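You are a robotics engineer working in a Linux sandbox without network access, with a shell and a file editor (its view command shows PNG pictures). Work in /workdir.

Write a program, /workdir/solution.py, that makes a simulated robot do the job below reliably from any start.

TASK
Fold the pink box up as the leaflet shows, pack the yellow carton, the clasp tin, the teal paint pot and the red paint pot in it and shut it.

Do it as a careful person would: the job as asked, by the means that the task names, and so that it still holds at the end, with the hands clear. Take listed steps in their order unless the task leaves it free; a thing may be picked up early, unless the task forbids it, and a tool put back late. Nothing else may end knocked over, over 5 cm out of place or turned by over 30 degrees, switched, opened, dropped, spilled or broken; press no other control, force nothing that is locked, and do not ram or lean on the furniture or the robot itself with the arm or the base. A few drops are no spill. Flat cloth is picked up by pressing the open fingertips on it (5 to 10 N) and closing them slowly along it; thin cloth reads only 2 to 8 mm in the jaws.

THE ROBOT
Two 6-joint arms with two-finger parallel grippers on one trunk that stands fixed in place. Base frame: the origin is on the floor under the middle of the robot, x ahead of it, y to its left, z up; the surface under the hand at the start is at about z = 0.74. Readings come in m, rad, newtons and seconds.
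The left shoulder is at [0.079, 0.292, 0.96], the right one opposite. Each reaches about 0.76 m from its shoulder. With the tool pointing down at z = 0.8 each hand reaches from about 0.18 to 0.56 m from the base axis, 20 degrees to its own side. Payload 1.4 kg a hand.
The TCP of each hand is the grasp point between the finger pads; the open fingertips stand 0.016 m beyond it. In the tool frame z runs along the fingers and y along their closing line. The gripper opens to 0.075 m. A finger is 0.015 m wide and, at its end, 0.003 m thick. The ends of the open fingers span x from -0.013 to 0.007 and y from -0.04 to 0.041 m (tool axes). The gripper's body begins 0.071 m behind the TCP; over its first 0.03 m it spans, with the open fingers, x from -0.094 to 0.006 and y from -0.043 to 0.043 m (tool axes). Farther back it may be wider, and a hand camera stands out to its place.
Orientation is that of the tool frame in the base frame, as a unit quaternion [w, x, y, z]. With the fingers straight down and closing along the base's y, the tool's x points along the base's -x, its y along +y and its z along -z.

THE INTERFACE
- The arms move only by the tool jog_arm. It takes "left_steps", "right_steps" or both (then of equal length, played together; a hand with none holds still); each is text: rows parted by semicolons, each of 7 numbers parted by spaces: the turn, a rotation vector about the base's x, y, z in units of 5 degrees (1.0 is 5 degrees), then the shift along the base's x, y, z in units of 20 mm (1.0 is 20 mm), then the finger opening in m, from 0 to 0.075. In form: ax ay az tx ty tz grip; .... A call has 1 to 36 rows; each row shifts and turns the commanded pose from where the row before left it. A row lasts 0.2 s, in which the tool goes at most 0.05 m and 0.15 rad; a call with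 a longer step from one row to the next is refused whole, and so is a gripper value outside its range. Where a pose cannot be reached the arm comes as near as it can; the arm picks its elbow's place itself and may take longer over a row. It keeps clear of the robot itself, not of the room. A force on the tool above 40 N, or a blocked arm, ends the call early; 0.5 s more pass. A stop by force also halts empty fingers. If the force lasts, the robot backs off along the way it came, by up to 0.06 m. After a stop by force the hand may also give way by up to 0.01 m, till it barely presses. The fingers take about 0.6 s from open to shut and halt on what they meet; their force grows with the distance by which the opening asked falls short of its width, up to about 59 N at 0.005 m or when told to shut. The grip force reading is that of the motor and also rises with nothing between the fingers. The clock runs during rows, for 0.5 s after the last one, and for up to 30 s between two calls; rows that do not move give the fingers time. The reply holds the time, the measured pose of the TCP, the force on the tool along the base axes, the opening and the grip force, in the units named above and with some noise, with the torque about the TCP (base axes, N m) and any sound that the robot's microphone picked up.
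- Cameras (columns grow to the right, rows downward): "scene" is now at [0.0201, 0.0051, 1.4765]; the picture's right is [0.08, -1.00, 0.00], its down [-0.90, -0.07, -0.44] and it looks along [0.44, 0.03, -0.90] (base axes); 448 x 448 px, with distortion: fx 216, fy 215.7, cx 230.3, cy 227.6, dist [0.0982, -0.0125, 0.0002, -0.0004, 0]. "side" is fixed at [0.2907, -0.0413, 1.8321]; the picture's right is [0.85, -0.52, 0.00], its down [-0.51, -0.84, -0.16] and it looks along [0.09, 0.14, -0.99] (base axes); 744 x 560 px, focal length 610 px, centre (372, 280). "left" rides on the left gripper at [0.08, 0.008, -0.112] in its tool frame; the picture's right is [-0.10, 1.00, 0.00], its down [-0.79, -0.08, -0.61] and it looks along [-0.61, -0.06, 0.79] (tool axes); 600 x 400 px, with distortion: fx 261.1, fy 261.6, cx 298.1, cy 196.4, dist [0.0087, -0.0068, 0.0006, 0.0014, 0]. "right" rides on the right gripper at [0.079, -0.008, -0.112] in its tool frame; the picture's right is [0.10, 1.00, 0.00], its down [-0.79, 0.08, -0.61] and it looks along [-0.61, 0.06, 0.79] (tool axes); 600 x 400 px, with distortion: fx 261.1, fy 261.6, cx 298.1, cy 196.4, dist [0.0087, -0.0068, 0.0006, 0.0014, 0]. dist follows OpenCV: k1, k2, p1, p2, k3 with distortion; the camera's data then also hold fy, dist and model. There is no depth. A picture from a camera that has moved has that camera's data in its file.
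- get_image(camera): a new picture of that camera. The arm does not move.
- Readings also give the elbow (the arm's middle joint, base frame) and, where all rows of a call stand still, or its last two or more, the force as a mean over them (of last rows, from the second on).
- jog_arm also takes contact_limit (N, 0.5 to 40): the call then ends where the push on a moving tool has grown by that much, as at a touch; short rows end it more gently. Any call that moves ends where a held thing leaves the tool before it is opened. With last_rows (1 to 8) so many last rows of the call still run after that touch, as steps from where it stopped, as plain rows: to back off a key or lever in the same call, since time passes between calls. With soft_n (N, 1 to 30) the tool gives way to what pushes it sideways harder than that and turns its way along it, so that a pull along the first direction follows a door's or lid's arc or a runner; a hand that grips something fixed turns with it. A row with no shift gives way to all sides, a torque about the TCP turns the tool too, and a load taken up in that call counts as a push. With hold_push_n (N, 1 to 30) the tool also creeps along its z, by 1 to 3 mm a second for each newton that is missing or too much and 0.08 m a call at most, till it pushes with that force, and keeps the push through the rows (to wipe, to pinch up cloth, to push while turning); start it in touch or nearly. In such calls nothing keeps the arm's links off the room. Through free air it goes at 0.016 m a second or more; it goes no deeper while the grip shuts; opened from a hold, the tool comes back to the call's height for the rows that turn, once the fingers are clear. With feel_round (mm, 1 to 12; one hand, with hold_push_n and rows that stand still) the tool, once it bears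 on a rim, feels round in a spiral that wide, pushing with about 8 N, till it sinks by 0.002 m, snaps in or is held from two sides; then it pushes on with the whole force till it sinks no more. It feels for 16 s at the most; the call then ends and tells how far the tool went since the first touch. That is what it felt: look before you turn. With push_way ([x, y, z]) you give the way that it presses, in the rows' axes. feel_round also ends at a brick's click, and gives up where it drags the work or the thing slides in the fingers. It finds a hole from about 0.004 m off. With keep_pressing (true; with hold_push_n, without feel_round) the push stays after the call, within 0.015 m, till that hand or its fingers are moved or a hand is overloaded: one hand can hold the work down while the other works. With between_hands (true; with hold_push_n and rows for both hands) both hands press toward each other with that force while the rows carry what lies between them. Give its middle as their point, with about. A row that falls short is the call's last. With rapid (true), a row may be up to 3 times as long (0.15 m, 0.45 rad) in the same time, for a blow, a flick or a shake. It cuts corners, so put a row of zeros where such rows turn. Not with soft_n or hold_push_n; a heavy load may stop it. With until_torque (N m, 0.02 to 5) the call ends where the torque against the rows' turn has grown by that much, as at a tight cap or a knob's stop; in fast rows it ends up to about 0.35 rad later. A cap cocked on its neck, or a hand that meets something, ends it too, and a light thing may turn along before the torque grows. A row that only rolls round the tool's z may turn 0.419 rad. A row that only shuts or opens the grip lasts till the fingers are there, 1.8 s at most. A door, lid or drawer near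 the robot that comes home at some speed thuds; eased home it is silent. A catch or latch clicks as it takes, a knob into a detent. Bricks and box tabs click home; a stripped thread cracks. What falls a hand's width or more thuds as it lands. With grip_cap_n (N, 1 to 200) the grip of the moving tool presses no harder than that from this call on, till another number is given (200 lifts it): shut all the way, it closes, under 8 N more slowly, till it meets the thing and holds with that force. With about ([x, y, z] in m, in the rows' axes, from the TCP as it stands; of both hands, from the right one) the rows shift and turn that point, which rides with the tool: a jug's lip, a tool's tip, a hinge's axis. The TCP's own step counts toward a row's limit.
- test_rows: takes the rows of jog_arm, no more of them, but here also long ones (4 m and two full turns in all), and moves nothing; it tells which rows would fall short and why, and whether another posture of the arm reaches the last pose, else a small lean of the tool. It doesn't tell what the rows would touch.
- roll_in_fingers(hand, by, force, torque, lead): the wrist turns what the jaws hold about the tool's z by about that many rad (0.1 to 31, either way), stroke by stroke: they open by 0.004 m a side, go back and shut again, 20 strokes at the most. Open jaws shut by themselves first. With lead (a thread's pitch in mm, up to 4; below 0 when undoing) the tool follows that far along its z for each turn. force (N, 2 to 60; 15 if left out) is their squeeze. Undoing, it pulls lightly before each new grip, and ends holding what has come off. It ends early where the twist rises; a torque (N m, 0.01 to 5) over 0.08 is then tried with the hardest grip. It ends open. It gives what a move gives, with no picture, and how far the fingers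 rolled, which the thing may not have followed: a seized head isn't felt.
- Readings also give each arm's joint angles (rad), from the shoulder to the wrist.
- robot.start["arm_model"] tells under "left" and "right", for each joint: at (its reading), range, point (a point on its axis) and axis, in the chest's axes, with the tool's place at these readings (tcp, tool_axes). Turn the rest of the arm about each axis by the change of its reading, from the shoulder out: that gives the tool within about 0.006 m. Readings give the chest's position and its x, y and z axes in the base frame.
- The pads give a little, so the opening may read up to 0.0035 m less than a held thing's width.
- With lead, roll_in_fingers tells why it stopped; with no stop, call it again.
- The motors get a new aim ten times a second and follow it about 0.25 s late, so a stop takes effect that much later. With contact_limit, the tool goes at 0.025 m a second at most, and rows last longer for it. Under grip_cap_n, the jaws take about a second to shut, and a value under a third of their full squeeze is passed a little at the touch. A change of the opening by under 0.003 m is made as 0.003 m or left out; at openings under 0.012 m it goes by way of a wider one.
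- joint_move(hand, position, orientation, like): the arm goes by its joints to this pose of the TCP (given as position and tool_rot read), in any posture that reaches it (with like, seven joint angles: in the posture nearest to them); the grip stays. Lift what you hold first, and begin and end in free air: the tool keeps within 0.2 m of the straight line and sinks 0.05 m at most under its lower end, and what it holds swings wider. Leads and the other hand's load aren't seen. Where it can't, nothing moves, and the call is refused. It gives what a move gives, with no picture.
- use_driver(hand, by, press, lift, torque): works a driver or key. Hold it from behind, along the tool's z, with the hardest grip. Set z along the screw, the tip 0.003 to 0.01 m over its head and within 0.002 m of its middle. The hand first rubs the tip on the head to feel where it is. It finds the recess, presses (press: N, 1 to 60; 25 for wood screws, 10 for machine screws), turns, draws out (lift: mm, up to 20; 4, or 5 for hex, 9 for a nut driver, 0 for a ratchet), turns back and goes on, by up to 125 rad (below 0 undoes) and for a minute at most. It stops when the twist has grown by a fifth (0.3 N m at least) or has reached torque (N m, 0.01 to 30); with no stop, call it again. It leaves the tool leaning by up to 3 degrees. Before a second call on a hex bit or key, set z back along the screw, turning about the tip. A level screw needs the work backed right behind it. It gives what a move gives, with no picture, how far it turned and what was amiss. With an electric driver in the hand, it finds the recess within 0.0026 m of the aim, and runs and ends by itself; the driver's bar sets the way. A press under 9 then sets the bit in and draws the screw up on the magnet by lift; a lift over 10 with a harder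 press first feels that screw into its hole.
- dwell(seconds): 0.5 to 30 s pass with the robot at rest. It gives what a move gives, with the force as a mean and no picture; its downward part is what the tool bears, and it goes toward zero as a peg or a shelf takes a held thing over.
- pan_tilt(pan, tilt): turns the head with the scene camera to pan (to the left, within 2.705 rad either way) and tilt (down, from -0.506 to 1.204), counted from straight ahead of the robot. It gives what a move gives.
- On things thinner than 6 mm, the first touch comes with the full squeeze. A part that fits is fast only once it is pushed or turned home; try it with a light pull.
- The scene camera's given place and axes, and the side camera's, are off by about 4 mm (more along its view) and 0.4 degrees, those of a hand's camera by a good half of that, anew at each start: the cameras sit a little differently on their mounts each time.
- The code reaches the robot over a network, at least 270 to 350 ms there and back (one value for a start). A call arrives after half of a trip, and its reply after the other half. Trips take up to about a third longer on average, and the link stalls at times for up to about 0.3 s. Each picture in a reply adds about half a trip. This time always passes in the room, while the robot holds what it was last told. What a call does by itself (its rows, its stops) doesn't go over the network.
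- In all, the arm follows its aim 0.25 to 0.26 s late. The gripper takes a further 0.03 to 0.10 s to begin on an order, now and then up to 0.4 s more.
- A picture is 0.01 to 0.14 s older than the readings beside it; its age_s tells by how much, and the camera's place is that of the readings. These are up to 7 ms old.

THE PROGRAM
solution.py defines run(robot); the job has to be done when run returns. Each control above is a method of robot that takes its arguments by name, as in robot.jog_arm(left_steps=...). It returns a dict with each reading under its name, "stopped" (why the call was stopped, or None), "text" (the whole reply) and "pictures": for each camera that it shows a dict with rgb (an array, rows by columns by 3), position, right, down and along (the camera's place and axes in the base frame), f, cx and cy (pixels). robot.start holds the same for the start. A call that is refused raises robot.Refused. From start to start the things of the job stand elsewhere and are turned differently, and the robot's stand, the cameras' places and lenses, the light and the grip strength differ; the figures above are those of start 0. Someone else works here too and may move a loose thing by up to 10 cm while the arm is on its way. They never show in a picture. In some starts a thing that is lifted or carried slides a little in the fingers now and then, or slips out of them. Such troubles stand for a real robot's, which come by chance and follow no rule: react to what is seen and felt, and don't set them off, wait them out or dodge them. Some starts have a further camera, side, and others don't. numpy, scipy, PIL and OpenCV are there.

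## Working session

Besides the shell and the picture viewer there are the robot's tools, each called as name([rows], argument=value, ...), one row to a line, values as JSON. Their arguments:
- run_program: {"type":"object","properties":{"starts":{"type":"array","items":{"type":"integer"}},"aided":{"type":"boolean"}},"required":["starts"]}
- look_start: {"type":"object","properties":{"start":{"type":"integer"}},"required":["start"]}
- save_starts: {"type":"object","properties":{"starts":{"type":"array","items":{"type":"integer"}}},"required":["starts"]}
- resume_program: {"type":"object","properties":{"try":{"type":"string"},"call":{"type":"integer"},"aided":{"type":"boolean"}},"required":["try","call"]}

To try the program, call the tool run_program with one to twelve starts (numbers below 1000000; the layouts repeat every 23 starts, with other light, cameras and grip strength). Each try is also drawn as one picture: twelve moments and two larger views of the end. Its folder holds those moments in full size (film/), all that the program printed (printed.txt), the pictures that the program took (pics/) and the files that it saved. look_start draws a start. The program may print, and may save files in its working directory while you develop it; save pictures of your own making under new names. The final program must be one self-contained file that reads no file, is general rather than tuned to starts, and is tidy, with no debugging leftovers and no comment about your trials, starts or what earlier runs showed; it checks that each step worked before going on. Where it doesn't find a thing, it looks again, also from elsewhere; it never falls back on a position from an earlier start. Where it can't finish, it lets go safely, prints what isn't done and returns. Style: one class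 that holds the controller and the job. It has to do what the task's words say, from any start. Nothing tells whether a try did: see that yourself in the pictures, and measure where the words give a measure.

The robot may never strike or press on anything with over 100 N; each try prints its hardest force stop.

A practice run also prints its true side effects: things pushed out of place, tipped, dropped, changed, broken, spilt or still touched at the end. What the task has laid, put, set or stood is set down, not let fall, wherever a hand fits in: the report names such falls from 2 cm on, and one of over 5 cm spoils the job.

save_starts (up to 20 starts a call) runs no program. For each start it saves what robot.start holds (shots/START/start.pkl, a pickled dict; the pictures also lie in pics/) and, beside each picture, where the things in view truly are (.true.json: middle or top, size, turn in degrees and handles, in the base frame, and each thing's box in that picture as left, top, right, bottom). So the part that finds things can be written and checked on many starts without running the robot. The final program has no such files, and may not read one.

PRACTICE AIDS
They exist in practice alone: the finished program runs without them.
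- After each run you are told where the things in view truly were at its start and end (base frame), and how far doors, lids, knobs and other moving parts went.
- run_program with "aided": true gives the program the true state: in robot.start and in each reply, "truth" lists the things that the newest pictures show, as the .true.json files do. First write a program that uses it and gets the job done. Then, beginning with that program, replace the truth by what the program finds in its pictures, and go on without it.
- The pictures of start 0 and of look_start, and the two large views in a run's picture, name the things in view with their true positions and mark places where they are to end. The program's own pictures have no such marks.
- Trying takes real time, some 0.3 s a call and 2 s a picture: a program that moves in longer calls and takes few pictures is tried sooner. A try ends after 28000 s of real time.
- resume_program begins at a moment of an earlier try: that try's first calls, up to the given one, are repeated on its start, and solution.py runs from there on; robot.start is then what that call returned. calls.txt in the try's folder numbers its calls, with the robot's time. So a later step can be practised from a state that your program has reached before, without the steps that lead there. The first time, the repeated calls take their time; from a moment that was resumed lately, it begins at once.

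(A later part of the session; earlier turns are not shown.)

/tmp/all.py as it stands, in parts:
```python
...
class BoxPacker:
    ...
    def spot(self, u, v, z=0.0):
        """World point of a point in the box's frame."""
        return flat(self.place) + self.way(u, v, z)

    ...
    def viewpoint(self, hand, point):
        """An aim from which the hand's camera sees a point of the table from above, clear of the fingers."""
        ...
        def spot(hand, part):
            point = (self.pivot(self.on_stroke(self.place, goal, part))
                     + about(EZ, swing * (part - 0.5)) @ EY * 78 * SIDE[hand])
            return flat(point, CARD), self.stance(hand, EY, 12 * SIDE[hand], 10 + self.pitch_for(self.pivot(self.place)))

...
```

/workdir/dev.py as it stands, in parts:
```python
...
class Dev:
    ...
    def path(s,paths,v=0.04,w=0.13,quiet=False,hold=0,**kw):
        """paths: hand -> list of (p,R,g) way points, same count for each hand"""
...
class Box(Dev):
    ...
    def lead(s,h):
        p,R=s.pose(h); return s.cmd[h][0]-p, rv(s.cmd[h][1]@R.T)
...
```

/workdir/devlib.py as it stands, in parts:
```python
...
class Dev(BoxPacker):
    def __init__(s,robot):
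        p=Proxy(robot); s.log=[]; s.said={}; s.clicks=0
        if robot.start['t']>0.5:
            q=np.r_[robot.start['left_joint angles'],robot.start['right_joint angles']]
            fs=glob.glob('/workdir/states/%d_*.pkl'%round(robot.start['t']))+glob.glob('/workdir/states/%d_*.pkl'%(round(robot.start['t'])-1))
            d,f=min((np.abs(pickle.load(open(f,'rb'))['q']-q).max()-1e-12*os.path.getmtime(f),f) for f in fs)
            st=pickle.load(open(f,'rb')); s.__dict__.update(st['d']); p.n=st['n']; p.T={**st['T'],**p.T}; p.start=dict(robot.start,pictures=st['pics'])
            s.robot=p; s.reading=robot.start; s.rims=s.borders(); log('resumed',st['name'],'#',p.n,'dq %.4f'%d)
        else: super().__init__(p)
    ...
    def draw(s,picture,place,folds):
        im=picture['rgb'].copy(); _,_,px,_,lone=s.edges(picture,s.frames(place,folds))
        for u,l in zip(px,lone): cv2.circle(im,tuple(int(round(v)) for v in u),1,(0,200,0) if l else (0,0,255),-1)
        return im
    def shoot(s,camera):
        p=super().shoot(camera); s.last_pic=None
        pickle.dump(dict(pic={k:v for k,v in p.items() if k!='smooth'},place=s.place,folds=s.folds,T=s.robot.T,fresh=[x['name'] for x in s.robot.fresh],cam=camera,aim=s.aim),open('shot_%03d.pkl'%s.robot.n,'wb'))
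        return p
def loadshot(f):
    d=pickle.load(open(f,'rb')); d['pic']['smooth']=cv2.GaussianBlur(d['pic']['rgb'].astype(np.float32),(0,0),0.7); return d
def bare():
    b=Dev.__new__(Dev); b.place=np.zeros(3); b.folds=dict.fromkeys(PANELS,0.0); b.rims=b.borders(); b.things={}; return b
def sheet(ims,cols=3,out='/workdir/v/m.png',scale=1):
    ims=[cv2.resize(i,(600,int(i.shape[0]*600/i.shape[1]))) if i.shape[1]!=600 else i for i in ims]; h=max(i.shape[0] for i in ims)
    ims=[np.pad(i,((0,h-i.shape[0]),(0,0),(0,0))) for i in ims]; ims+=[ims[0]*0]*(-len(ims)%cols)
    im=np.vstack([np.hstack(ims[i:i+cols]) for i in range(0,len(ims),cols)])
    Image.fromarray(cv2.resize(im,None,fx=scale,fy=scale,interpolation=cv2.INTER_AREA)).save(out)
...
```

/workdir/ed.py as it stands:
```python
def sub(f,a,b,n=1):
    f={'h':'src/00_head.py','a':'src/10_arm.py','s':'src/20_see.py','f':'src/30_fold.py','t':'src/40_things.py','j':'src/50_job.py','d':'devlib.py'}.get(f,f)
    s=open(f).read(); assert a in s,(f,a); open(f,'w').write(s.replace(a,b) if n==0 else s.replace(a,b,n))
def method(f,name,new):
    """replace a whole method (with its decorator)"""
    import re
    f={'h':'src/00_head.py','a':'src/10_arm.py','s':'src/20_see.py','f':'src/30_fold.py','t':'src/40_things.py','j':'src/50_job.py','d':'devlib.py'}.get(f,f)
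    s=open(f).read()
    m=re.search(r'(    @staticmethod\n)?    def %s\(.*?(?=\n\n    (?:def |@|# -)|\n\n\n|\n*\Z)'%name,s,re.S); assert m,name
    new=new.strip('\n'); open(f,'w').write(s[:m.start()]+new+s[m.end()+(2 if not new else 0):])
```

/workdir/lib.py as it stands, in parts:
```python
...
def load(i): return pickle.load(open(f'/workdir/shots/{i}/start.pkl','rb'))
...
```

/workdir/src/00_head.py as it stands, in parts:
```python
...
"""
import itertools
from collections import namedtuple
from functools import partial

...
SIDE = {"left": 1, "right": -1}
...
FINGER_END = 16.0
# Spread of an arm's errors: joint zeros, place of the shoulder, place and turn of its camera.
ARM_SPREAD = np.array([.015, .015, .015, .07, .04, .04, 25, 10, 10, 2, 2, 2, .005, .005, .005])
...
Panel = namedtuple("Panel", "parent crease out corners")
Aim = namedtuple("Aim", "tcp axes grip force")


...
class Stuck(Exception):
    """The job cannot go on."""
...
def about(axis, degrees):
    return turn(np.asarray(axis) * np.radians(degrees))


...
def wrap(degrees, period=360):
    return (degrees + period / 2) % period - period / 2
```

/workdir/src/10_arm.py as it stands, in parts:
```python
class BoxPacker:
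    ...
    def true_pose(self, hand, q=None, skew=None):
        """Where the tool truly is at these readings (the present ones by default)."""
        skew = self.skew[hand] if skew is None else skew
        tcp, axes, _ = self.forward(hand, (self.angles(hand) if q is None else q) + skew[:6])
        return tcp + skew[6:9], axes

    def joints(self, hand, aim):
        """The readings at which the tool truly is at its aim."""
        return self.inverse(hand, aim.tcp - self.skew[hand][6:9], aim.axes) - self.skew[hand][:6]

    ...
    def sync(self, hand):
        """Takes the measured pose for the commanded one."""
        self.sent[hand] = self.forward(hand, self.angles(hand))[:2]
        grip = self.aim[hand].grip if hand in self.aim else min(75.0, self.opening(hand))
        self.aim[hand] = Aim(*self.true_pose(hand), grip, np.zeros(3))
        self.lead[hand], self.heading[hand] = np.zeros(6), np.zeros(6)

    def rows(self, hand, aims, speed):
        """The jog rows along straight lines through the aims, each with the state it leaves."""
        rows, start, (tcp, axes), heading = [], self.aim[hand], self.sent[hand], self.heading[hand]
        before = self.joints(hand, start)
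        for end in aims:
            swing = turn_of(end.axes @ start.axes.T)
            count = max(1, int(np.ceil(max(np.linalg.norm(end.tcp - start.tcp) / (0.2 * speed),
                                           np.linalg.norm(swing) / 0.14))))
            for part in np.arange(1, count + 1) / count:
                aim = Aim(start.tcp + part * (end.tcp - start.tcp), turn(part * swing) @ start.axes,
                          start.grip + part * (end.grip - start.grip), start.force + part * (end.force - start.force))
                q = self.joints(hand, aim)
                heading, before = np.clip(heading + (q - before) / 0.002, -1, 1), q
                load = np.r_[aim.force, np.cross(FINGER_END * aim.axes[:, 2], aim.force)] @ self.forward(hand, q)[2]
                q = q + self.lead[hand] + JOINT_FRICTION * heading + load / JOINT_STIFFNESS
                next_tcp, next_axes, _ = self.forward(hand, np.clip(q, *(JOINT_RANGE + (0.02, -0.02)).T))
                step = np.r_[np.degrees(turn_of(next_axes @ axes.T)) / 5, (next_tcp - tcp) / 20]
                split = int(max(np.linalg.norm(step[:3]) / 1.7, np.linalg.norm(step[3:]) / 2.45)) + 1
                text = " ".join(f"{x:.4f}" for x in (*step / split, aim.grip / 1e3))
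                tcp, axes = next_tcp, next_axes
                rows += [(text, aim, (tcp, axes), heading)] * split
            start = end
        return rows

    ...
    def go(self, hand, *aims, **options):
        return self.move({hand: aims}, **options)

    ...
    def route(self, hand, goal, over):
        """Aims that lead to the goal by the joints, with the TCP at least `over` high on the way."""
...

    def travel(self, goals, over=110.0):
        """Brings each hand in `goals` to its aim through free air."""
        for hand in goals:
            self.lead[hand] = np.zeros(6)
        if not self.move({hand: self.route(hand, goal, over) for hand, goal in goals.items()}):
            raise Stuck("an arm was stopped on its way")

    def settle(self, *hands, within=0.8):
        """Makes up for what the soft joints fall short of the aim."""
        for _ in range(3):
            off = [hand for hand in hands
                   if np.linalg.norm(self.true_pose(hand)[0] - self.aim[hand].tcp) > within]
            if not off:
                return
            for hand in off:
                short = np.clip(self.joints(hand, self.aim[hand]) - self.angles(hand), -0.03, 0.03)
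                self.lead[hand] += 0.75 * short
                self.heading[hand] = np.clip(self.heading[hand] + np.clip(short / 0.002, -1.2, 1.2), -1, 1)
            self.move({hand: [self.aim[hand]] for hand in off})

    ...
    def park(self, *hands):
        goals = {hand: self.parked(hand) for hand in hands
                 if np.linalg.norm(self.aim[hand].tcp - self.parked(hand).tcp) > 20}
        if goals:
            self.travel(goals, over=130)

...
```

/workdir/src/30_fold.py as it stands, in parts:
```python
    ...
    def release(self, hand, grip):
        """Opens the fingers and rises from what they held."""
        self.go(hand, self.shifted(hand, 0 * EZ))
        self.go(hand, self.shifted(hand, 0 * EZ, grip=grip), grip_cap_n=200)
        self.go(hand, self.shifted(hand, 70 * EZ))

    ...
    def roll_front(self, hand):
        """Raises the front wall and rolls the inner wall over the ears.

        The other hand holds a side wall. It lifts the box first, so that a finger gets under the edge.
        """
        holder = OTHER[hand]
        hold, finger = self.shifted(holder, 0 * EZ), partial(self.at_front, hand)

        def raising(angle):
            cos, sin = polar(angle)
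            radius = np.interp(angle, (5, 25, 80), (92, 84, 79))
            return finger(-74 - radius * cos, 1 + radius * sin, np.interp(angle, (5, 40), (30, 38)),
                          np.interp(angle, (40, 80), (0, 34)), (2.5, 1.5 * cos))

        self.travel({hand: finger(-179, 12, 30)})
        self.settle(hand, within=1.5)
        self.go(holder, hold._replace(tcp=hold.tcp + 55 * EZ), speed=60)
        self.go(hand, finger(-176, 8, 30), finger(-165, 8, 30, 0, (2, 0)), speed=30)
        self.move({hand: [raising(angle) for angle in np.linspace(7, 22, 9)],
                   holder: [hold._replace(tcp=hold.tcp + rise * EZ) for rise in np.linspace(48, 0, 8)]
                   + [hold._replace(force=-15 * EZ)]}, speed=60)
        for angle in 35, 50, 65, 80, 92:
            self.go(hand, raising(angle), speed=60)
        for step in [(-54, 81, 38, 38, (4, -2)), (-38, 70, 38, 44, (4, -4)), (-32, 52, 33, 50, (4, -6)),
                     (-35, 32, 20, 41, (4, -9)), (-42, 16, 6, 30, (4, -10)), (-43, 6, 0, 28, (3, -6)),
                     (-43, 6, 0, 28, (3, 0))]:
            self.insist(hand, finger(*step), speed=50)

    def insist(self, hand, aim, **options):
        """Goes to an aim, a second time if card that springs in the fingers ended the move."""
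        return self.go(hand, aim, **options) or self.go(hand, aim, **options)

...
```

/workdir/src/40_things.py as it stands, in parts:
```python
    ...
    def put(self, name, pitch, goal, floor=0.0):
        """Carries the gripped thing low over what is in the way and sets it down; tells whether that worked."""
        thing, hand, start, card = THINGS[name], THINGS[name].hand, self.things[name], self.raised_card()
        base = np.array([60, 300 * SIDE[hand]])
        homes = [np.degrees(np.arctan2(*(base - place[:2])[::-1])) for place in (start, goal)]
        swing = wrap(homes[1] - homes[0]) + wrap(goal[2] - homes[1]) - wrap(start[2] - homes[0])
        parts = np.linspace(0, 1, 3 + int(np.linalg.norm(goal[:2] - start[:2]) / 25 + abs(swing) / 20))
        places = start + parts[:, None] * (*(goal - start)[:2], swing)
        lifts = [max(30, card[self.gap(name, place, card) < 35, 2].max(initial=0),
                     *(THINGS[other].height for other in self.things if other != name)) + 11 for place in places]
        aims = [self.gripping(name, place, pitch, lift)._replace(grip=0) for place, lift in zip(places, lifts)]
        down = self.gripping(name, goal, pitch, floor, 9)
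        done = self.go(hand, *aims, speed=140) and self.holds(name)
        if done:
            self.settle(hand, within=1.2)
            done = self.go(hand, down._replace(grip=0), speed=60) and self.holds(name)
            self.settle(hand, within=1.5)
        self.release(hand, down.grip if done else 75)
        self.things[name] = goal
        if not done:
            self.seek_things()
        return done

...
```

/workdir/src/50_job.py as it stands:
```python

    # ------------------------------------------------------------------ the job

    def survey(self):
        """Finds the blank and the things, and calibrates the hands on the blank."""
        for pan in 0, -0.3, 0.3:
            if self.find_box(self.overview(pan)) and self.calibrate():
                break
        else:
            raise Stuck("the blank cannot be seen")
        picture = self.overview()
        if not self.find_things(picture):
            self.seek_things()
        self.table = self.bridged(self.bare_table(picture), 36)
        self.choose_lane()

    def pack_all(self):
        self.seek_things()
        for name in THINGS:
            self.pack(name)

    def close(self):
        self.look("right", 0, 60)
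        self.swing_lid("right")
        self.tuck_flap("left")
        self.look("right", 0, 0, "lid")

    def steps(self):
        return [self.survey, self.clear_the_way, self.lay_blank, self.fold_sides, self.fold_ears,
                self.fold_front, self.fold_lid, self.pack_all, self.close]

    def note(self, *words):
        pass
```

```bash
cd /workdir; cat > /tmp/e.py <<'EOF'
from ed import *
sub('h','import itertools\n','import itertools\nimport re\n')
sub('h','''Aim = namedtuple("Aim", "tcp axes grip force")
''','')
sub('h','''# Spread of an arm's errors''','''# What a hand is to do: where its TCP is to be, its tool axes, its opening and the force that it is to exert.
Aim = namedtuple("Aim", "tcp axes grip force")
# A jog row, with the aim, the commanded pose and the joints' last directions that it leaves, and the aims to come.
Row = namedtuple("Row", "text aim pose heading rest")
# Spread of an arm's errors''')
sub('a','''        """The jog rows along straight lines through the aims, each with the state it leaves."""''','''        """The jog rows along straight lines through the aims, made up for the give and friction of the joints."""''')
sub('a','''        for end in aims:
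            swing''','''        for index, end in enumerate(aims):
            swing''')
sub('a','''rows += [(text, aim, (tcp, axes), heading)] * split''','''rows += [Row(text, aim, (tcp, axes), heading, aims[index:])] * split''')
method('a','move','''
    def move(self, paths, speed=200.0, laden=False, **options):
        """Takes each hand in `paths` through its aims; tells whether they got there unhindered.

        Card that springs out of the fingers ends a call, too. Unless the hand is `laden`, it goes on then.
        """
        rows = {hand: self.rows(hand, aims, speed) for hand, aims in paths.items()}
        length = max(map(len, rows.values()))
        for own in rows.values():
            own += [own[-1]._replace(text=f"0 0 0 0 0 0 {own[-1].aim.grip / 1e3:.4f}")] * (length - len(own))
        for first in range(0, length, 36):
            steps = {hand + "_steps": ";".join(row.text for row in own[first:first + 36]) for hand, own in rows.items()}
            self.reading = self.robot.jog_arm(**steps, **options)
            self.clicks += self.reading["text"].count("click")
            ended = re.search(r"(?:stopped in|out of reach.*?) row (\\d+)", self.reading["text"])
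            last = {hand: own[:first + (int(ended[1]) if ended else 36)][-1] for hand, own in rows.items()}
            for hand, row in last.items():
                _, self.aim[hand], self.sent[hand], self.heading[hand], _ = row
            if self.reading["stopped"]:
                onward = "left the tool" in self.reading["text"] and not laden
                rest = {hand: [aim] for hand, aim in self.aim.items() if hand not in paths and aim.force.any()}
                rest.update({hand: row.rest for hand, row in last.items() if onward})
                for hand in SIDE:
                    self.sync(hand)
                return bool(rest) and self.move(rest, speed, **options) and onward
            if ended:
                return False
        return True
''')
method('a','travel','''
    def travel(self, goals, over=110.0):
        """Brings each hand in `goals` to its aim through free air."""
        for _ in range(2):
            for hand in goals:
                self.lead[hand] = np.zeros(6)
            arrived = self.move({hand: self.route(hand, goal, over) for hand, goal in goals.items()})
            astray = [hand for hand in goals if not arrived or self.error(hand) > 14]
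            for hand in astray:
                self.sync(hand)
            if not arrived:
                raise Stuck("an arm was stopped on its way")
            if not astray:
                return

    def error(self, hand):
        return np.linalg.norm(self.true_pose(hand)[0] - self.aim[hand].tcp)
''')
sub('a','''            off = [hand for hand in hands
                   if np.linalg.norm(self.true_pose(hand)[0] - self.aim[hand].tcp) > within]''','''            off = [hand for hand in hands if self.error(hand) > within]''')
method('f','insist','')
sub('f','self.insist(','self.go(',0)
sub('t','self.go(hand, *aims, speed=140)','self.go(hand, *aims, speed=140, laden=True)')
sub('t','self.go(hand, down._replace(grip=0), speed=60)','self.go(hand, down._replace(grip=0), speed=60, laden=True)')
EOF
python /tmp/e.py; grep -h "travel<" runs/053_start{23,27,33,35,43,44}/log.txt | grep -o "err \[[^]]*\]" | tr -d 'er[]' | awk '{print int(sqrt($1*$1+$2*$2+$3*$3))}' | sort -n | uniq -c | tr '\n' ';'
cat > /tmp/v.py <<'EOF'
from devlib import *
b=bare(); ims=[]
for n in (82,89):
    d=loadshot('runs/053_start29/shot_%03d.pkl'%n); T=d['T']['pink box']; 
    ims+= [d['pic']['rgb'], b.draw(d['pic'],np.array([387.1,-33.6,-94.2]),d['folds'])]
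    print(d['pic']['rgb'][200,::40])
sheet(ims,2)
EOF
PYTHONPATH=. python /tmp/v.py; ls runs/053_start29/
```

```text
     95 0;    222 1;    111 2;     47 3;     12 4;      5 5;     13 6;     13 7;      4 8;      7 9;      4 10;      1 11;calls.txt
film
film.png
log.txt
pics
printed.txt
shot_004.pkl
shot_007.pkl
shot_009.pkl
shot_011.pkl
shot_013.pkl
shot_015.pkl
shot_017.pkl
shot_019.pkl
shot_021.pkl
shot_024.pkl
shot_026.pkl
shot_028.pkl
shot_030.pkl
shot_032.pkl
shot_034.pkl
shot_036.pkl
shot_038.pkl
shot_042.pkl
shot_046.pkl
shot_048.pkl
shot_050.pkl
shot_063.pkl
shot_065.pkl
shot_082.pkl
shot_086.pkl
shot_089.pkl
shot_093.pkl
solution.pyTraceback (most recent call last):
  File "/tmp/v.py", line 1, in <module>
    from devlib import *
  File "/workdir/devlib.py", line 2, in <module>
    import glob,pickle,os,sys,numpy as np,cv2,time,importlib.util
ModuleNotFoundError: No module named 'cv2'
```

View /workdir/v/m.png

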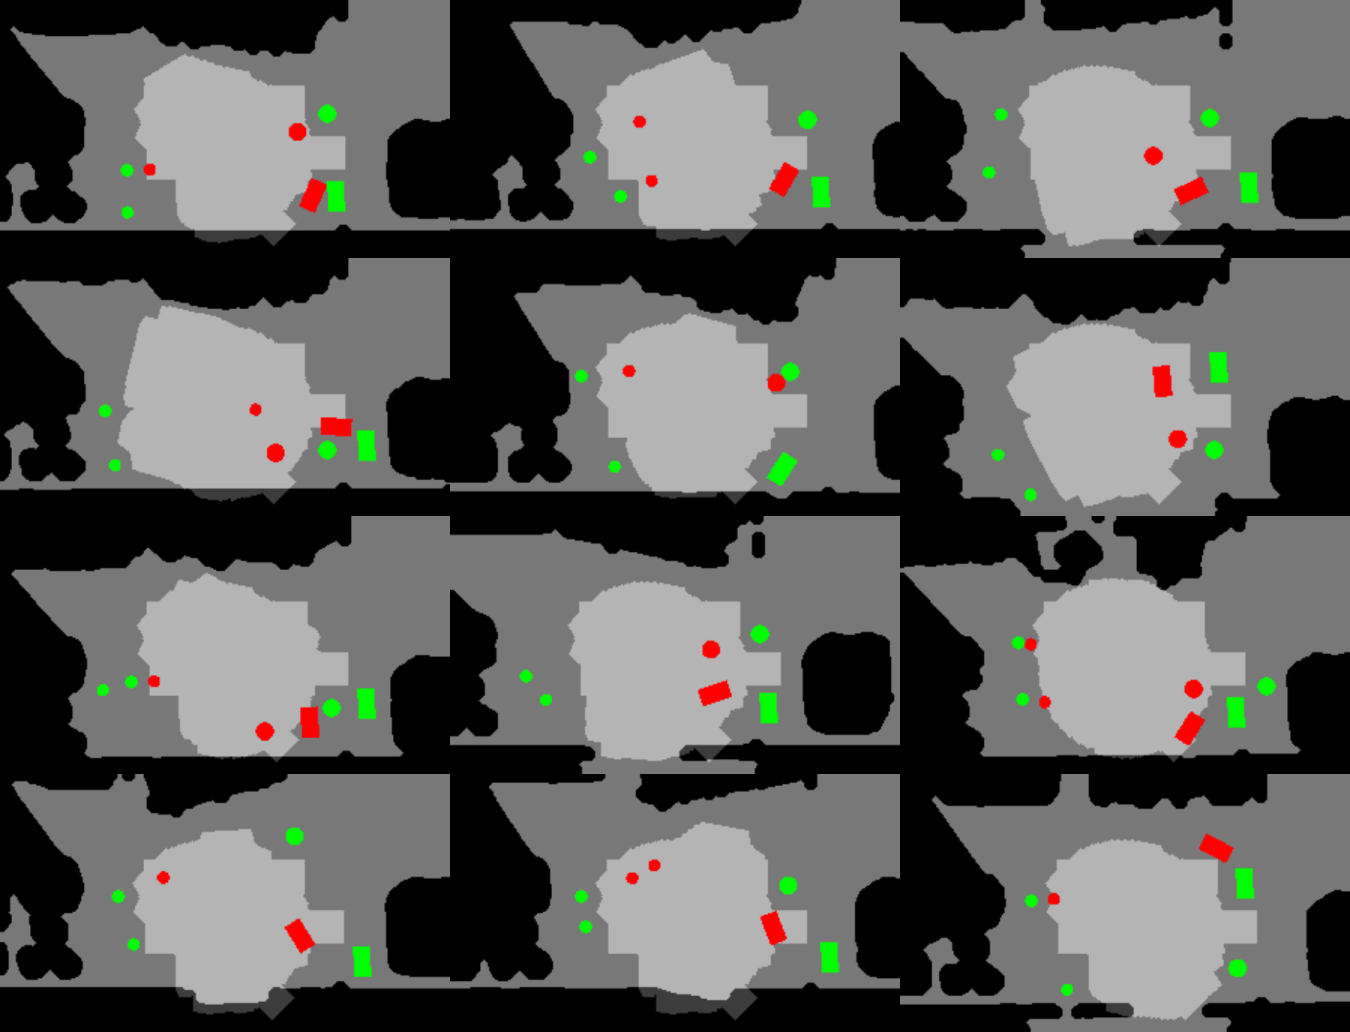

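```bash
cd /workdir; python - < /tmp/v.py
```

```text
[[220 234 237]
 [189 194 190]
 [156 165 169]
 [243 254 252]
 [247 255 255]
 [255 255 254]
 [251 250 252]
 [147 127 131]
 [ 94  68  72]
 [255 255 255]
 [254 252 253]
 [254 255 255]
 [247 254 252]
 [249 253 253]
 [204 158 107]]
[[207 219 219]
 [255 255 255]
 [185 194 197]
 [231 242 246]
 [229 241 243]
 [253 254 255]
 [255 255 255]
 [140 117 122]
 [ 90  63  68]
 [251 255 255]
 [249 255 255]
 [243 253 253]
 [232 244 248]
 [212 223 227]
 [189 149 104]]
```

View /workdir/v/m.png

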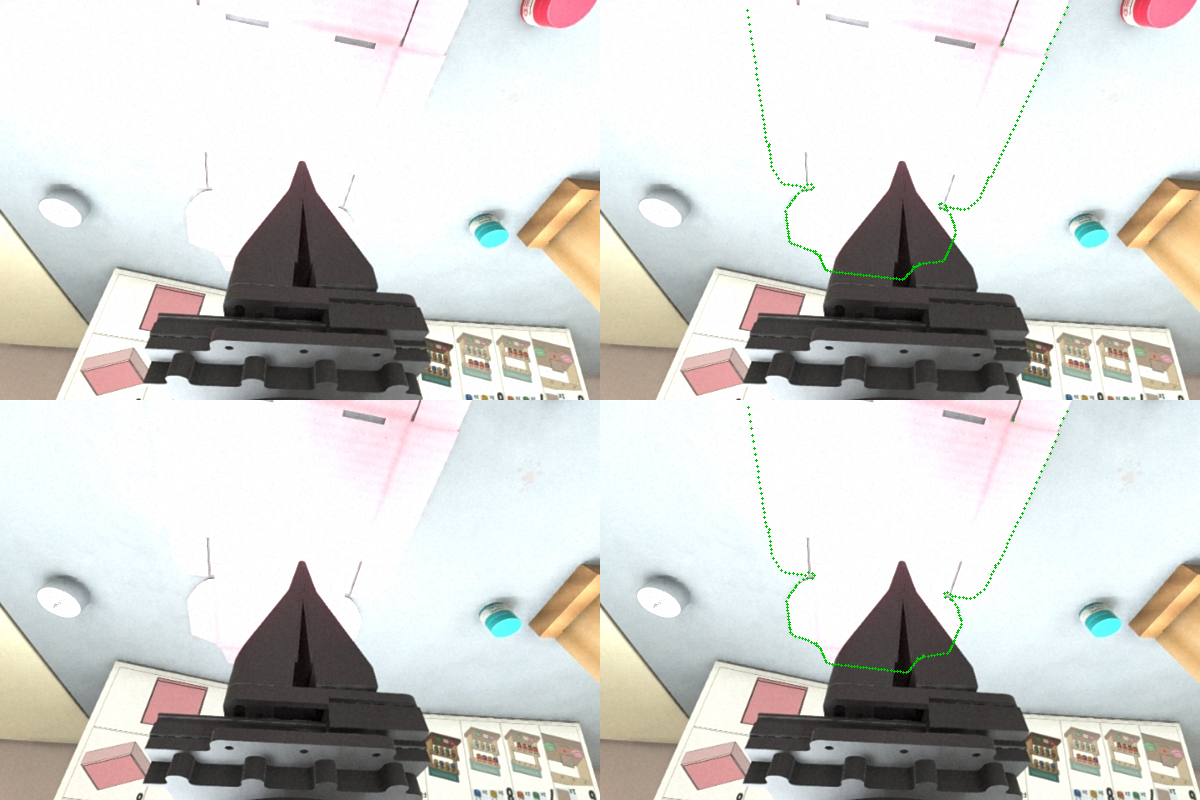

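```bash
cd /workdir; python - <<'EOF'
from devlib import *
b=bare(); ims=[]
for n in (4,7,9,11,13,15,17,19,21,24,26,28,30,32,34,36,38,46,63,86):
    d=loadshot('runs/053_start29/shot_%03d.pkl'%n); im=d['pic']['rgb'].copy()
    if im.shape[1]!=600: im=np.pad(im[24:424],((0,0),(76,76),(0,0)))
    cv2.putText(im,'%d %s'%(n,d['cam']),(5,390),0,1,(255,0,0),2); ims.append(im)
sheet(ims,5,scale=0.5)
import glob
for f in sorted(glob.glob('shots/*/start.pkl'),key=lambda f:int(f.split('/')[1])):
    s=pickle.load(open(f,'rb'))['pictures']
    print(f.split('/')[1],*['%s %d %.2f'%(k[0],np.median(s[k]['rgb'][:200]),(s[k]['rgb'][:200].min(-1)>245).mean()) for k in ('left','right','scene')],end=' | ')
EOF
```

```text
0 l 201 0.00 r 160 0.00 s 147 0.07 | 1 l 183 0.00 r 165 0.00 s 113 0.00 | 2 l 218 0.00 r 204 0.00 s 134 0.02 | 3 l 243 0.39 r 172 0.00 s 105 0.00 | 4 l 202 0.00 r 237 0.31 s 158 0.07 | 5 l 164 0.00 r 178 0.00 s 129 0.02 | 6 l 166 0.00 r 207 0.01 s 145 0.03 | 7 l 143 0.14 r 188 0.00 s 143 0.03 | 8 l 183 0.00 r 167 0.00 s 142 0.07 | 9 l 195 0.00 r 114 0.00 s 129 0.00 | 10 l 189 0.00 r 197 0.01 s 134 0.02 | 11 l 181 0.00 r 190 0.01 s 107 0.00 | 12 l 158 0.00 r 195 0.01 s 130 0.00 | 13 l 124 0.00 r 184 0.00 s 125 0.00 | 14 l 174 0.00 r 212 0.01 s 141 0.08 | 15 l 187 0.00 r 214 0.08 s 111 0.00 | 16 l 186 0.00 r 184 0.01 s 124 0.04 | 17 l 138 0.00 r 194 0.01 s 115 0.00 | 18 l 220 0.00 r 203 0.00 s 124 0.01 | 19 l 159 0.00 r 176 0.00 s 127 0.07 | 20 l 219 0.10 r 162 0.00 s 136 0.02 | 21 l 178 0.00 r 197 0.01 s 126 0.00 | 22 l 202 0.01 r 204 0.00 s 139 0.06 | 
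```

View /workdir/v/m.png

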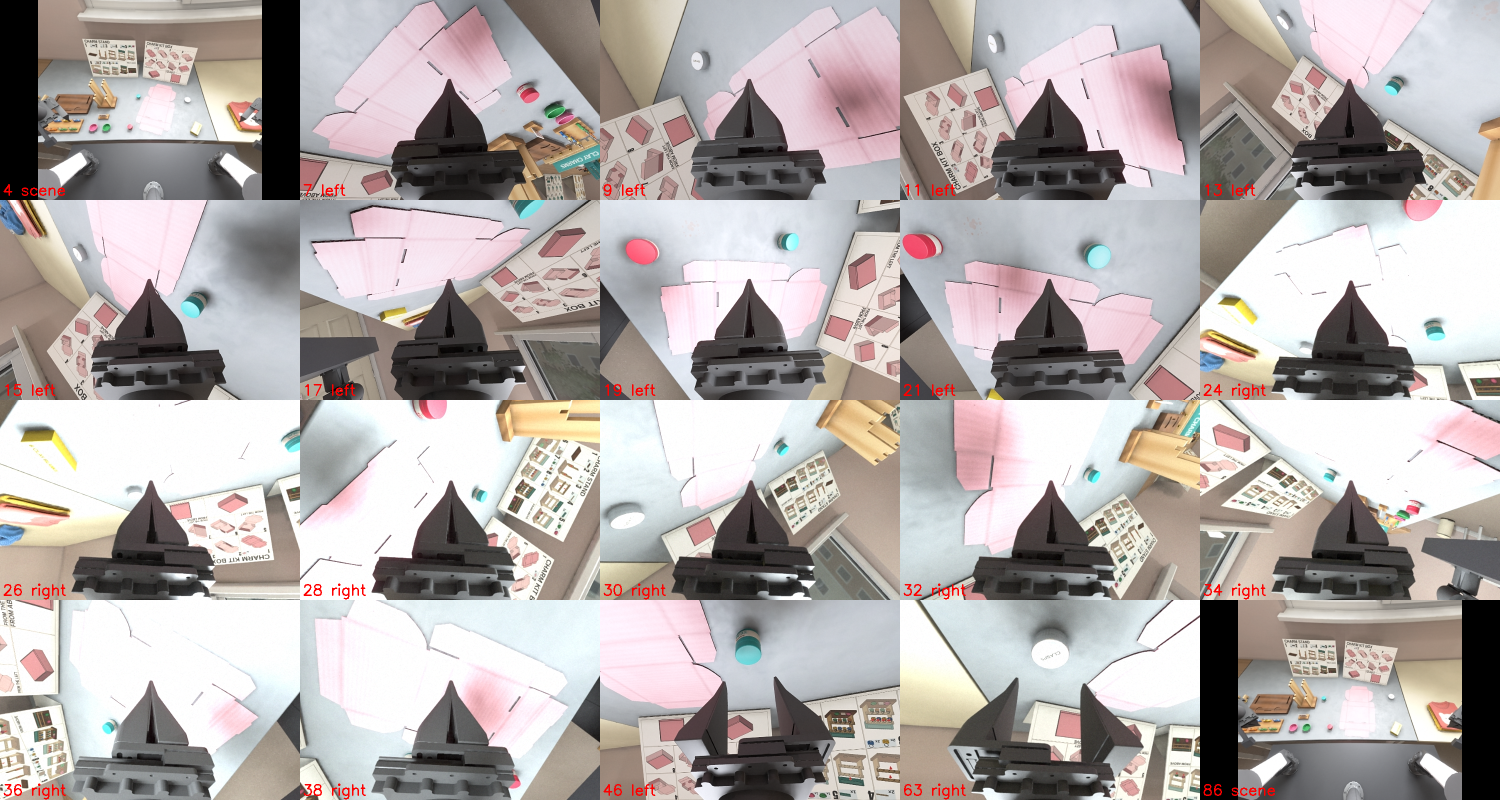

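```bash
cd /workdir; cat > solution.py <<'EOF'
import sys; sys.path.insert(0,'/workdir')
from devlib import *
def run(robot):
    d=Dev(robot); ims=[]
    for hand in ('right','left'):
        d.park(OTHER[hand])
        a=d.viewpoint(hand,d.spot(0,20))
        for b in a,a._replace(grip=75),a._replace(grip=40),a._replace(tcp=a.tcp-50*EZ,grip=75):
            d.travel({hand:b},over=60); d.go(hand,b,b,b); p=d.shoot(hand); ims.append(p['rgb']); print(np.median(p['rgb'][:150]),p['rgb'].mean().round(),np.median(p['rgb'][330:350,200:400]))
    sheet(ims,4,scale=0.6)
EOF
```

```text
(no output)
```

resume_program(try="053_start29", call=74, aided=true)

```text
start 29: the program ran to its end; ended at 178 s after 25 calls; force stops 0; side effects: none; picture: runs/056_start29/film.png
truly, at the start (base frame, m): pink box middle [0.42, -0.022, 0.741], turned -106.0 degrees; yellow carton middle [0.284, -0.298, 0.753], turned -34.0 degrees; pink box inside top [0.422, -0.023, 0.743], turned -106.0 degrees; clasp tin middle [0.523, -0.281, 0.751], turned -56.0 degrees; teal paint pot middle [0.553, 0.125, 0.756], turned 108.0 degrees; red paint pot middle [0.29, 0.164, 0.756], turned -164.0 degrees; pink box left front ear middle [0.358, 0.11, 0.741], turned to -0.0 degrees (shut 90.0, open 0.0); pink box wall top middle [0.305, 0.011, 0.741], turned to -0.0 degrees (shut 90.0, open 0.0); pink box inner wall middle [0.281, 0.018, 0.741], turned to 0.0 degrees (shut 90.0, open 0.0); pink box front wall middle [0.33, 0.004, 0.741], turned to -0.0 degrees (shut 90.0, open 0.0); pink box right side middle [0.39, -0.127, 0.741], turned to 0.0 degrees (shut 90.0, open 0.0); pink box left side middle [0.451, 0.083, 0.741], turned to 0.0 degrees (shut 90.0, open 0.0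); pink box right back ear middle [0.48, -0.153, 0.741], turned to 0.0 degrees (shut 90.0, open 0.0); pink box right front ear middle [0.297, -0.1, 0.741], turned to -0.0 degrees (shut 90.0, open 0.0); green clay dish middle [0.29, 0.326, 0.751], turned -90.0 degrees; pink box right lid wing middle [0.572, -0.169, 0.741], turned to 0.0 degrees (shut 90.0, open 0.0)
truly, at the end (base frame, m): pink box middle [0.42, -0.022, 0.741], turned -106.0 degrees; yellow carton middle [0.284, -0.298, 0.753], turned -34.0 degrees; pink box inside top [0.422, -0.023, 0.743], turned -106.0 degrees; clasp tin middle [0.556, -0.318, 0.751], turned -56.0 degrees; teal paint pot middle [0.532, 0.243, 0.756], turned 125.0 degrees; red paint pot middle [0.29, 0.164, 0.756], turned -164.0 degrees; pink box front wall middle [0.33, 0.004, 0.741], turned to -0.0 degrees (shut 90.0, open 0.0); pink box wall top middle [0.305, 0.011, 0.741], turned to -0.0 degrees (shut 90.0, open 0.0); pink box right side middle [0.39, -0.127, 0.741], turned to 0.0 degrees (shut 90.0, open 0.0); pink box right front ear middle [0.297, -0.1, 0.741], turned to -0.0 degrees (shut 90.0, open 0.0); pink box inner wall middle [0.281, 0.018, 0.741], turned to 0.0 degrees (shut 90.0, open 0.0); pink box back wall middle [0.511, -0.048, 0.741], turned to -0.0 degrees (shut 90.0, open 0.0); pink box left side middle [0.451, 0.083, 0.741], turned to 0.0 degrees (shut 90.0, open 0.0); pink box left front ear middle [0.358, 0.11, 0.741], turned to -0.0 degrees (shut 90.0, open 0.0); pink box right back ear middle [0.48, -0.153, 0.741], turned to 0.0 degrees (shut 90.0, open 0.0); pink box left back ear middle [0.541, 0.056, 0.741], turned to 0.0 degrees (shut 90.0, open 0.0)
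truly, parts that move: pink box left front ear turns from 90 (shut) to 0 (open) degrees: -0 at the start, -0 to -0 on the way, -0 at the end; pink box wall top turns from 90 (shut) to 0 (open) degrees: -0 at the start, -0 to -0 on the way, -0 at the end; pink box inner wall turns from 90 (shut) to 0 (open) degrees: 0 at the start, 0 to 0 on the way, 0 at the end; pink box front wall turns from 90 (shut) to 0 (open) degrees: -0 at the start, -0 to -0 on the way, -0 at the end; pink box right side turns from 90 (shut) to 0 (open) degrees: 0 at the start, 0 to 0 on the way, 0 at the end; pink box left side turns from 90 (shut) to 0 (open) degrees: 0 at the start, 0 to 0 on the way, 0 at the end; pink box right back ear turns from 90 (shut) to 0 (open) degrees: 0 at the start, 0 to 0 on the way, 0 at the end; pink box right front ear turns from 90 (shut) to 0 (open) degrees: -0 at the start, -0 to -0 on the way, -0 at the end
254.0 204.0 64.0
255.0 204.0 66.0
255.0 209.0 70.0
247.0 194.0 59.0
198.0 158.0 48.0
234.0 184.0 59.0
210.0 166.0 52.0
208.0 165.0 51.0
```

View /workdir/v/m.png

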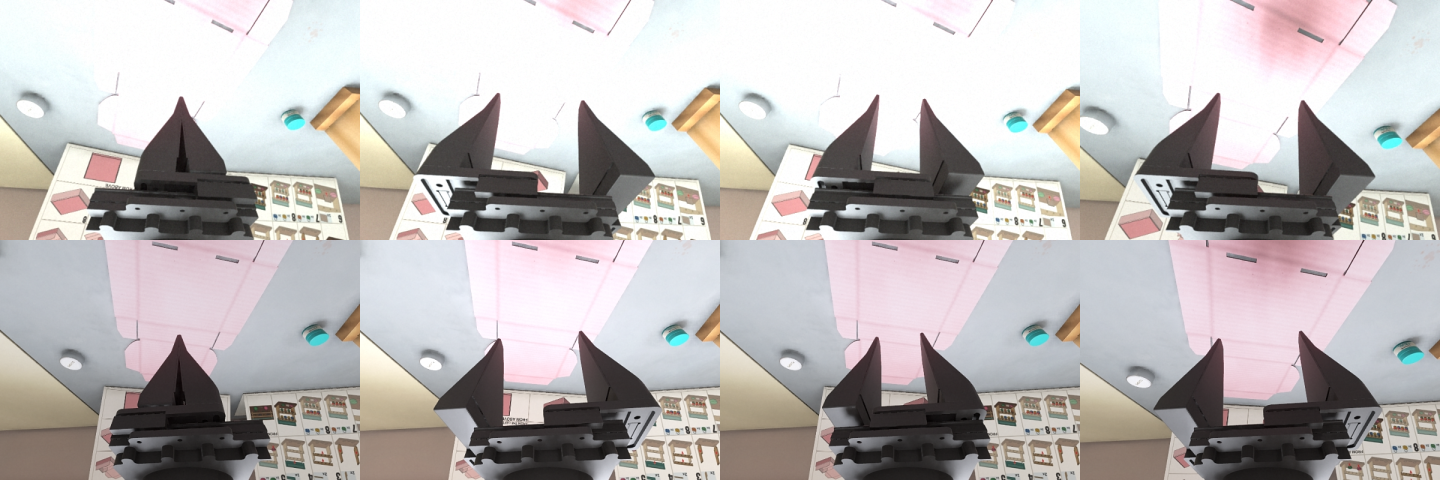

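```bash
cd /workdir; sed -n '447,470p' runs/053_start27/log.txt | cut -c1-250; echo; grep -A22 "swing_lid" runs/051_start41/log.txt | cut -c1-250 | head -24
```

```text
   LOOK #468 True share 0.83 [ 396.2   60.4 -179.6] err [-4.8  2.4  0.4] 
#469 t876 travel<park<swing_lid r tip [146.8 341.1 265.4] err [3.4 1.7 0.4] F [-2  1  3] w0  | 401 58 1 y-180 t0
#470 t880 travel<press<swing_lid l tip [ -0.5 -67.4  59. ] err [-0.5 -1.4  1. ] F [0 0 2] w0 r tip [  1.2 291.3   6.3] err [ 1.2 -0.3  1.3] F [ 2 -2  3] w0  | 401 58 1 y-180 t0
#471 t881 settle<press<swing_lid l tip [ -0.2 -66.3  57.8] err [-0.2 -0.3 -0.2] F [2 0 1] w0 r tip [ -0.8 291.9   5.1] err [-0.7  0.3  0.2] F [ 3 -1  2] w0  | 401 58 1 y-180 t0
#472 t882 press<swing_lid<close l tip [ -0.7 -67.7  46.5] err [-0.6 -1.7 -1.5] F [-1  1  9] w0  | 401 58 1 y-180 t0
#473 t890 swing_lid<close r tip [ 1.1  8.7 79.6] err [ 1.1 -4.7  1.2] F [4 4 1] w0 BW=90 LID=62 | 401 59 1 y-180 t0
#474 t892 swing_lid<close r tip [ 1.8 42.3 52.3] err [ 1.7  0.7 -1.6] F [-2  0  3] w75 LBE=90 RBE=90 LID=65 | 401 59 1 y-180 t0
#475 t893 settle<swing_lid<close r tip [ 0.8 43.1 51.4] err [ 0.8  1.5 -2.5] F [2 1 2] w75  | 401 59 1 y-180 t0
#476 t894 settle<swing_lid<close r tip [ 1.2 42.7 52.6] err [ 1.1  1.  -1.2] F [-2 -2  0] w75  | 401 59 1 y-180 t0
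#477 t896 swing_lid<close l tip [  -0.3 -115.5   86.1] err [-0.3  0.5 -1.9] F [ 0  2 -4] w0  | 401 59 1 y-180 t0
#478 t899 tuck_flap<close l tip [  0.2 -51.3 125.2] err [0.1 0.5 0. ] F [-3  0  0] w30  | 401 59 1 y-180 t0
#479 t901 both<tuck_flap<close l tip [  1.5 -52.9  90.9] err [ 1.5  0.9 -0.7] F [-2 -3  4] w30 r tip [ 1.  41.  53.5] err [ 0.9 -0.6 -0.3] F [-2  0  0] w75 LID=70 FL=72 | 401 59 1 y-180 t0
#480 t902 both<tuck_flap<close l tip [  1.2 -38.1  86.7] err [1.  3.8 3.2] F [ 4 -6  2] w30 r tip [ 0.8 42.4 51.1] err [ 0.8  1.3 -1.6] F [4 7 0] w75 BW=85 LID=74 FL=107 | 401 59 1 y-180 t0
#481 t903 settle<tuck_flap<close l tip [  1.  -38.8  85.6] err [0.8 3.1 2.1] F [ 1 -4  3] w30 r tip [ 0.2 43.3 51.7] err [ 0.2  2.2 -1.1] F [1 4 1] w75 FL=105 | 402 58 1 y-180 t0
#482 t904 settle<tuck_flap<close l tip [  0.3 -41.   83.5] err [0.4 1.1 0.1] F [-3 -3 -1] w30 r tip [-0.  42.  51.7] err [-0.   1.  -1.1] F [3 6 1] w75 FL=103 | 402 59 1 y-180 t0
#483 t906 both<tuck_flap<close l tip [ -1.2 -41.9  70.6] err [-1.3  5.7  8. ] F [ 1 -3  5] w30 r tip [-1.2 32.  53.7] err [-1.1 -5.6  5.7] F [3 8 5] w75 BW=88 LID=72 FL=123 | 403 66 1 y-179 t0
#484 t908 settle<tuck_flap<close l tip [ -1.  -42.4  69.4] err [-1.   5.2  6.8] F [-3 -4  7] w30  | 403 66 1 y-179 t0
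#485 t908 settle<tuck_flap<close l tip [ -1.3 -43.6  68.4] err [-1.3  4.1  5.9] F [-3 -2  8] w30  | 403 66 1 y-179 t0
#486 t910 settle<tuck_flap<close l tip [ -0.9 -43.7  67.9] err [-0.9  4.   5.4] F [-2 -3  9] w30  | 403 66 1 y-179 t0
#487 t912 tuck_flap<close r tip [-0.5 16.9 53.5] err [ -0.7 -17.4  11.5] F [ 2  2 15] w75 l tip [  4.7 -85.1  74.4] err [ 4.5 -2.  -1.6] F [-4  5  3] w30 LBE=92 RBE=92 BW=91 LID=70 RW=102 FL=83 | 402 84 1 y-178 t0
   >> #488 stopped in row 1 (left hand): the held thing left the tool; the commanded pose is now the measured one
#489 t915 move r tip [ 0.6 29.8 39.4] err [ 0.5 -5.6 -2.2] F [-2 -2  9] w75 LBE=89 RBE=89 BW=87 LID=88 RW=98 FL=38 | 401 85 1 y-177 t0
#489 t915 travel<press<tuck_flap STOP l tip [  2.1 -86.   91.3] err [-0.   0.   0.1] F [0 1 0] w30  | 401 85 1 y-177 t0
Traceback (most recent call last):

#425 t844 travel<park<swing_lid r tip [148.5 368.  264.4] err [ 0.8  2.1 -0.6] F [-1  0  3] w0  | 401 82 1 y180 t0
#426 t847 travel<press<swing_lid l tip [  1.4 -67.5  57.2] err [ 1.5 -1.5 -0.8] F [-1  0  3] w0 r tip [  1.  292.5   5.8] err [1.  0.9 0.9] F [0 0 3] w0  | 401 82 1 y180 t0
#427 t848 settle<press<swing_lid l tip [ -0.1 -66.4  58.3] err [-0.1 -0.4  0.3] F [5 2 2] w0 r tip [  1.1 291.3   4.4] err [ 1.1 -0.3 -0.5] F [2 0 3] w0  | 401 82 1 y180 t0
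#428 t850 press<swing_lid<close l tip [  1.1 -67.8  44.6] err [ 1.1 -1.7 -3.3] F [-3 -1  6] w0  | 401 82 1 y180 t0
#429 t857 swing_lid<close r tip [ 0.2  6.  81.1] err [ 0.3 -7.3  2.6] F [4 2 2] w0 BW=90 LID=64 | 401 82 1 y180 t0
#430 t859 swing_lid<close r tip [ 2.9 43.  53.1] err [ 2.7  1.4 -0.7] F [0 0 4] w75 LBE=90 RBE=90 | 401 82 1 y180 t0
#431 t860 settle<swing_lid<close r tip [ 3.  42.6 52.1] err [ 2.9  1.1 -1.7] F [1 1 2] w75 LID=66 | 401 82 1 y180 t0
#432 t862 settle<swing_lid<close r tip [ 1.8 43.2 51.6] err [ 1.7  1.5 -2.2] F [6 3 2] w75  | 401 82 1 y180 t0
#433 t863 settle<swing_lid<close r tip [ 1.5 42.7 52.2] err [ 1.4  1.1 -1.6] F [3 3 2] w75  | 401 82 1 y180 t0
#434 t865 swing_lid<close l tip [   1.8 -116.5   85.7] err [ 1.7 -0.5 -2.2] F [-1  1 -2] w0  | 401 82 1 y180 t0
#435 t867 tuck_flap<close l tip [  1.6 -51.8 123.3] err [ 1.4 -0.1 -1.8] F [-3  0 -1] w30  | 401 82 1 y180 t0
#436 t868 settle<tuck_flap<close l tip [ -0.6 -52.6 124.3] err [-0.7 -0.7 -0.7] F [ 0 -1 -2] w30  | 401 82 1 y180 t0
#437 t871 both<tuck_flap<close l tip [  2.3 -54.6  91.4] err [ 2.2 -0.7 -0.1] F [ 1 -3  3] w30 r tip [-1.9 38.6 55.7] err [-1.8 -2.9  1.7] F [-4 -1  0] w75 LID=70 FL=70 | 403 86 1 y-180 t0
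#438 t872 both<tuck_flap<close l tip [  1.4 -40.8  86.1] err [1.3 2.4 2.7] F [ 0 -5  2] w30 r tip [-1.3 39.  54.2] err [-1.1 -1.9  1.3] F [4 8 1] w75 BW=85 LID=73 FL=106 | 403 86 1 y-180 t0
#439 t873 settle<tuck_flap<close l tip [  1.3 -41.2  84.2] err [1.2 1.9 0.8] F [ 3 -2  4] w30 r tip [-1.4 39.  54. ] err [-1.3 -1.9  1.1] F [5 7 2] w75  | 403 86 1 y-180 t0
#440 t874 settle<tuck_flap<close l tip [  0.8 -42.1  84.3] err [0.8 1.  0.9] F [ 3 -3  0] w30 r tip [-1.3 39.1 54. ] err [-1.2 -1.8  1.1] F [-3  2  1] w75  | 403 86 1 y-180 t0
#441 t875 settle<tuck_flap<close r tip [-1.4 39.6 53.7] err [-1.3 -1.2  0.7] F [1 3 2] w75  | 403 86 1 y-180 t0
#442 t877 both<tuck_flap<close l tip [  1.2 -46.9  64.3] err [1.1 1.8 2.1] F [ 1 -2  4] w30 r tip [-1.2 35.  50.4] err [-1.1 -2.6  2.5] F [4 7 4] w75 BW=88 LID=80 FL=108 | 403 86 1 y-180 t0
#443 t878 settle<tuck_flap<close l tip [  0.7 -47.8  63.1] err [0.6 0.9 0.9] F [ 2 -2  2] w30 FL=105 | 403 86 1 y-180 t0
#444 t881 tuck_flap<close r tip [-1.3 37.  39.6] err [-1.3  1.4 -2. ] F [0 0 3] w75 l tip [ -2.4 -90.   70.4] err [-2.2 -5.9 -5.4] F [ 1  1 -3] w30 LID=92 FL=87 | 403 86 1 y-180 t0
#445 t883 travel<press<tuck_flap l tip [  1.5 -45.6  55.9] err [ 1.5 -0.6 -1.7] F [ 3 -1  3] w0  | 403 86 1 y-180 t0
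#446 t884 settle<press<tuck_flap l tip [  0.1 -45.3  56.8] err [ 0.1 -0.2 -0.8] F [ 4 -1  0] w0  | 403 86 1 y-180 t0
#447 t886 press<tuck_flap<close l tip [  3.6 -51.4  40.8] err [ 3.5 -5.9 -6.5] F [4 1 2] w0 LID=94 | 403 87 1 y-180 t0
#448 t887 tuck_flap<close r tip [ -1.9  54.8 101.4] err [-2.  -0.9 -0.2] F [ 0  0 -2] w75  | 403 87 1 y-180 t0
```

```bash
cd /workdir; python - <<'EOF'
from devlib import *
import glob
for run in ('053_start27','048_start41','053_start33','049_start25'):
    fs=sorted(glob.glob('runs/%s/shot_*.pkl'%run))
    if not fs: continue
    d=loadshot(fs[-1]); T=d['T']; b=T['pink box']; c=np.array(b['centre'])*1e3
    print(run,fs[-1][-7:],*['%s %s y%.0f|'%(k[:4],(about(EZ,-b['yaw'])@(np.array(T[k]['centre'])*1e3-c))[:2],wrap(T[k]['yaw']-b['yaw'],180)) for k in THINGS])
d=loadshot('runs/053_start27/shot_468.pkl'); sheet([d['pic']['rgb']],1,scale=1.5)
EOF
```

```text
053_start27 468.pkl yell [33. 22.] y1| clas [-41.  20.] y10| teal [-27. -30.] y-1| red  [ 38. -26.] y-53|
048_start41 424.pkl yell [30. 22.] y-1| clas [-45.  23.] y-65| teal [-29. -23.] y-83| red  [ 35. -29.] y-29|
053_start33 359.pkl yell [29. 20.] y-1| clas [ 69. 350.] y-7| teal [ 198. -148.] y67| red  [  91. -235.] y88|
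049_start25 535.pkl yell [29. 17.] y0| clas [-46.  18.] y24| teal [-31. -34.] y-48| red  [ 32. -34.] y-28|
```

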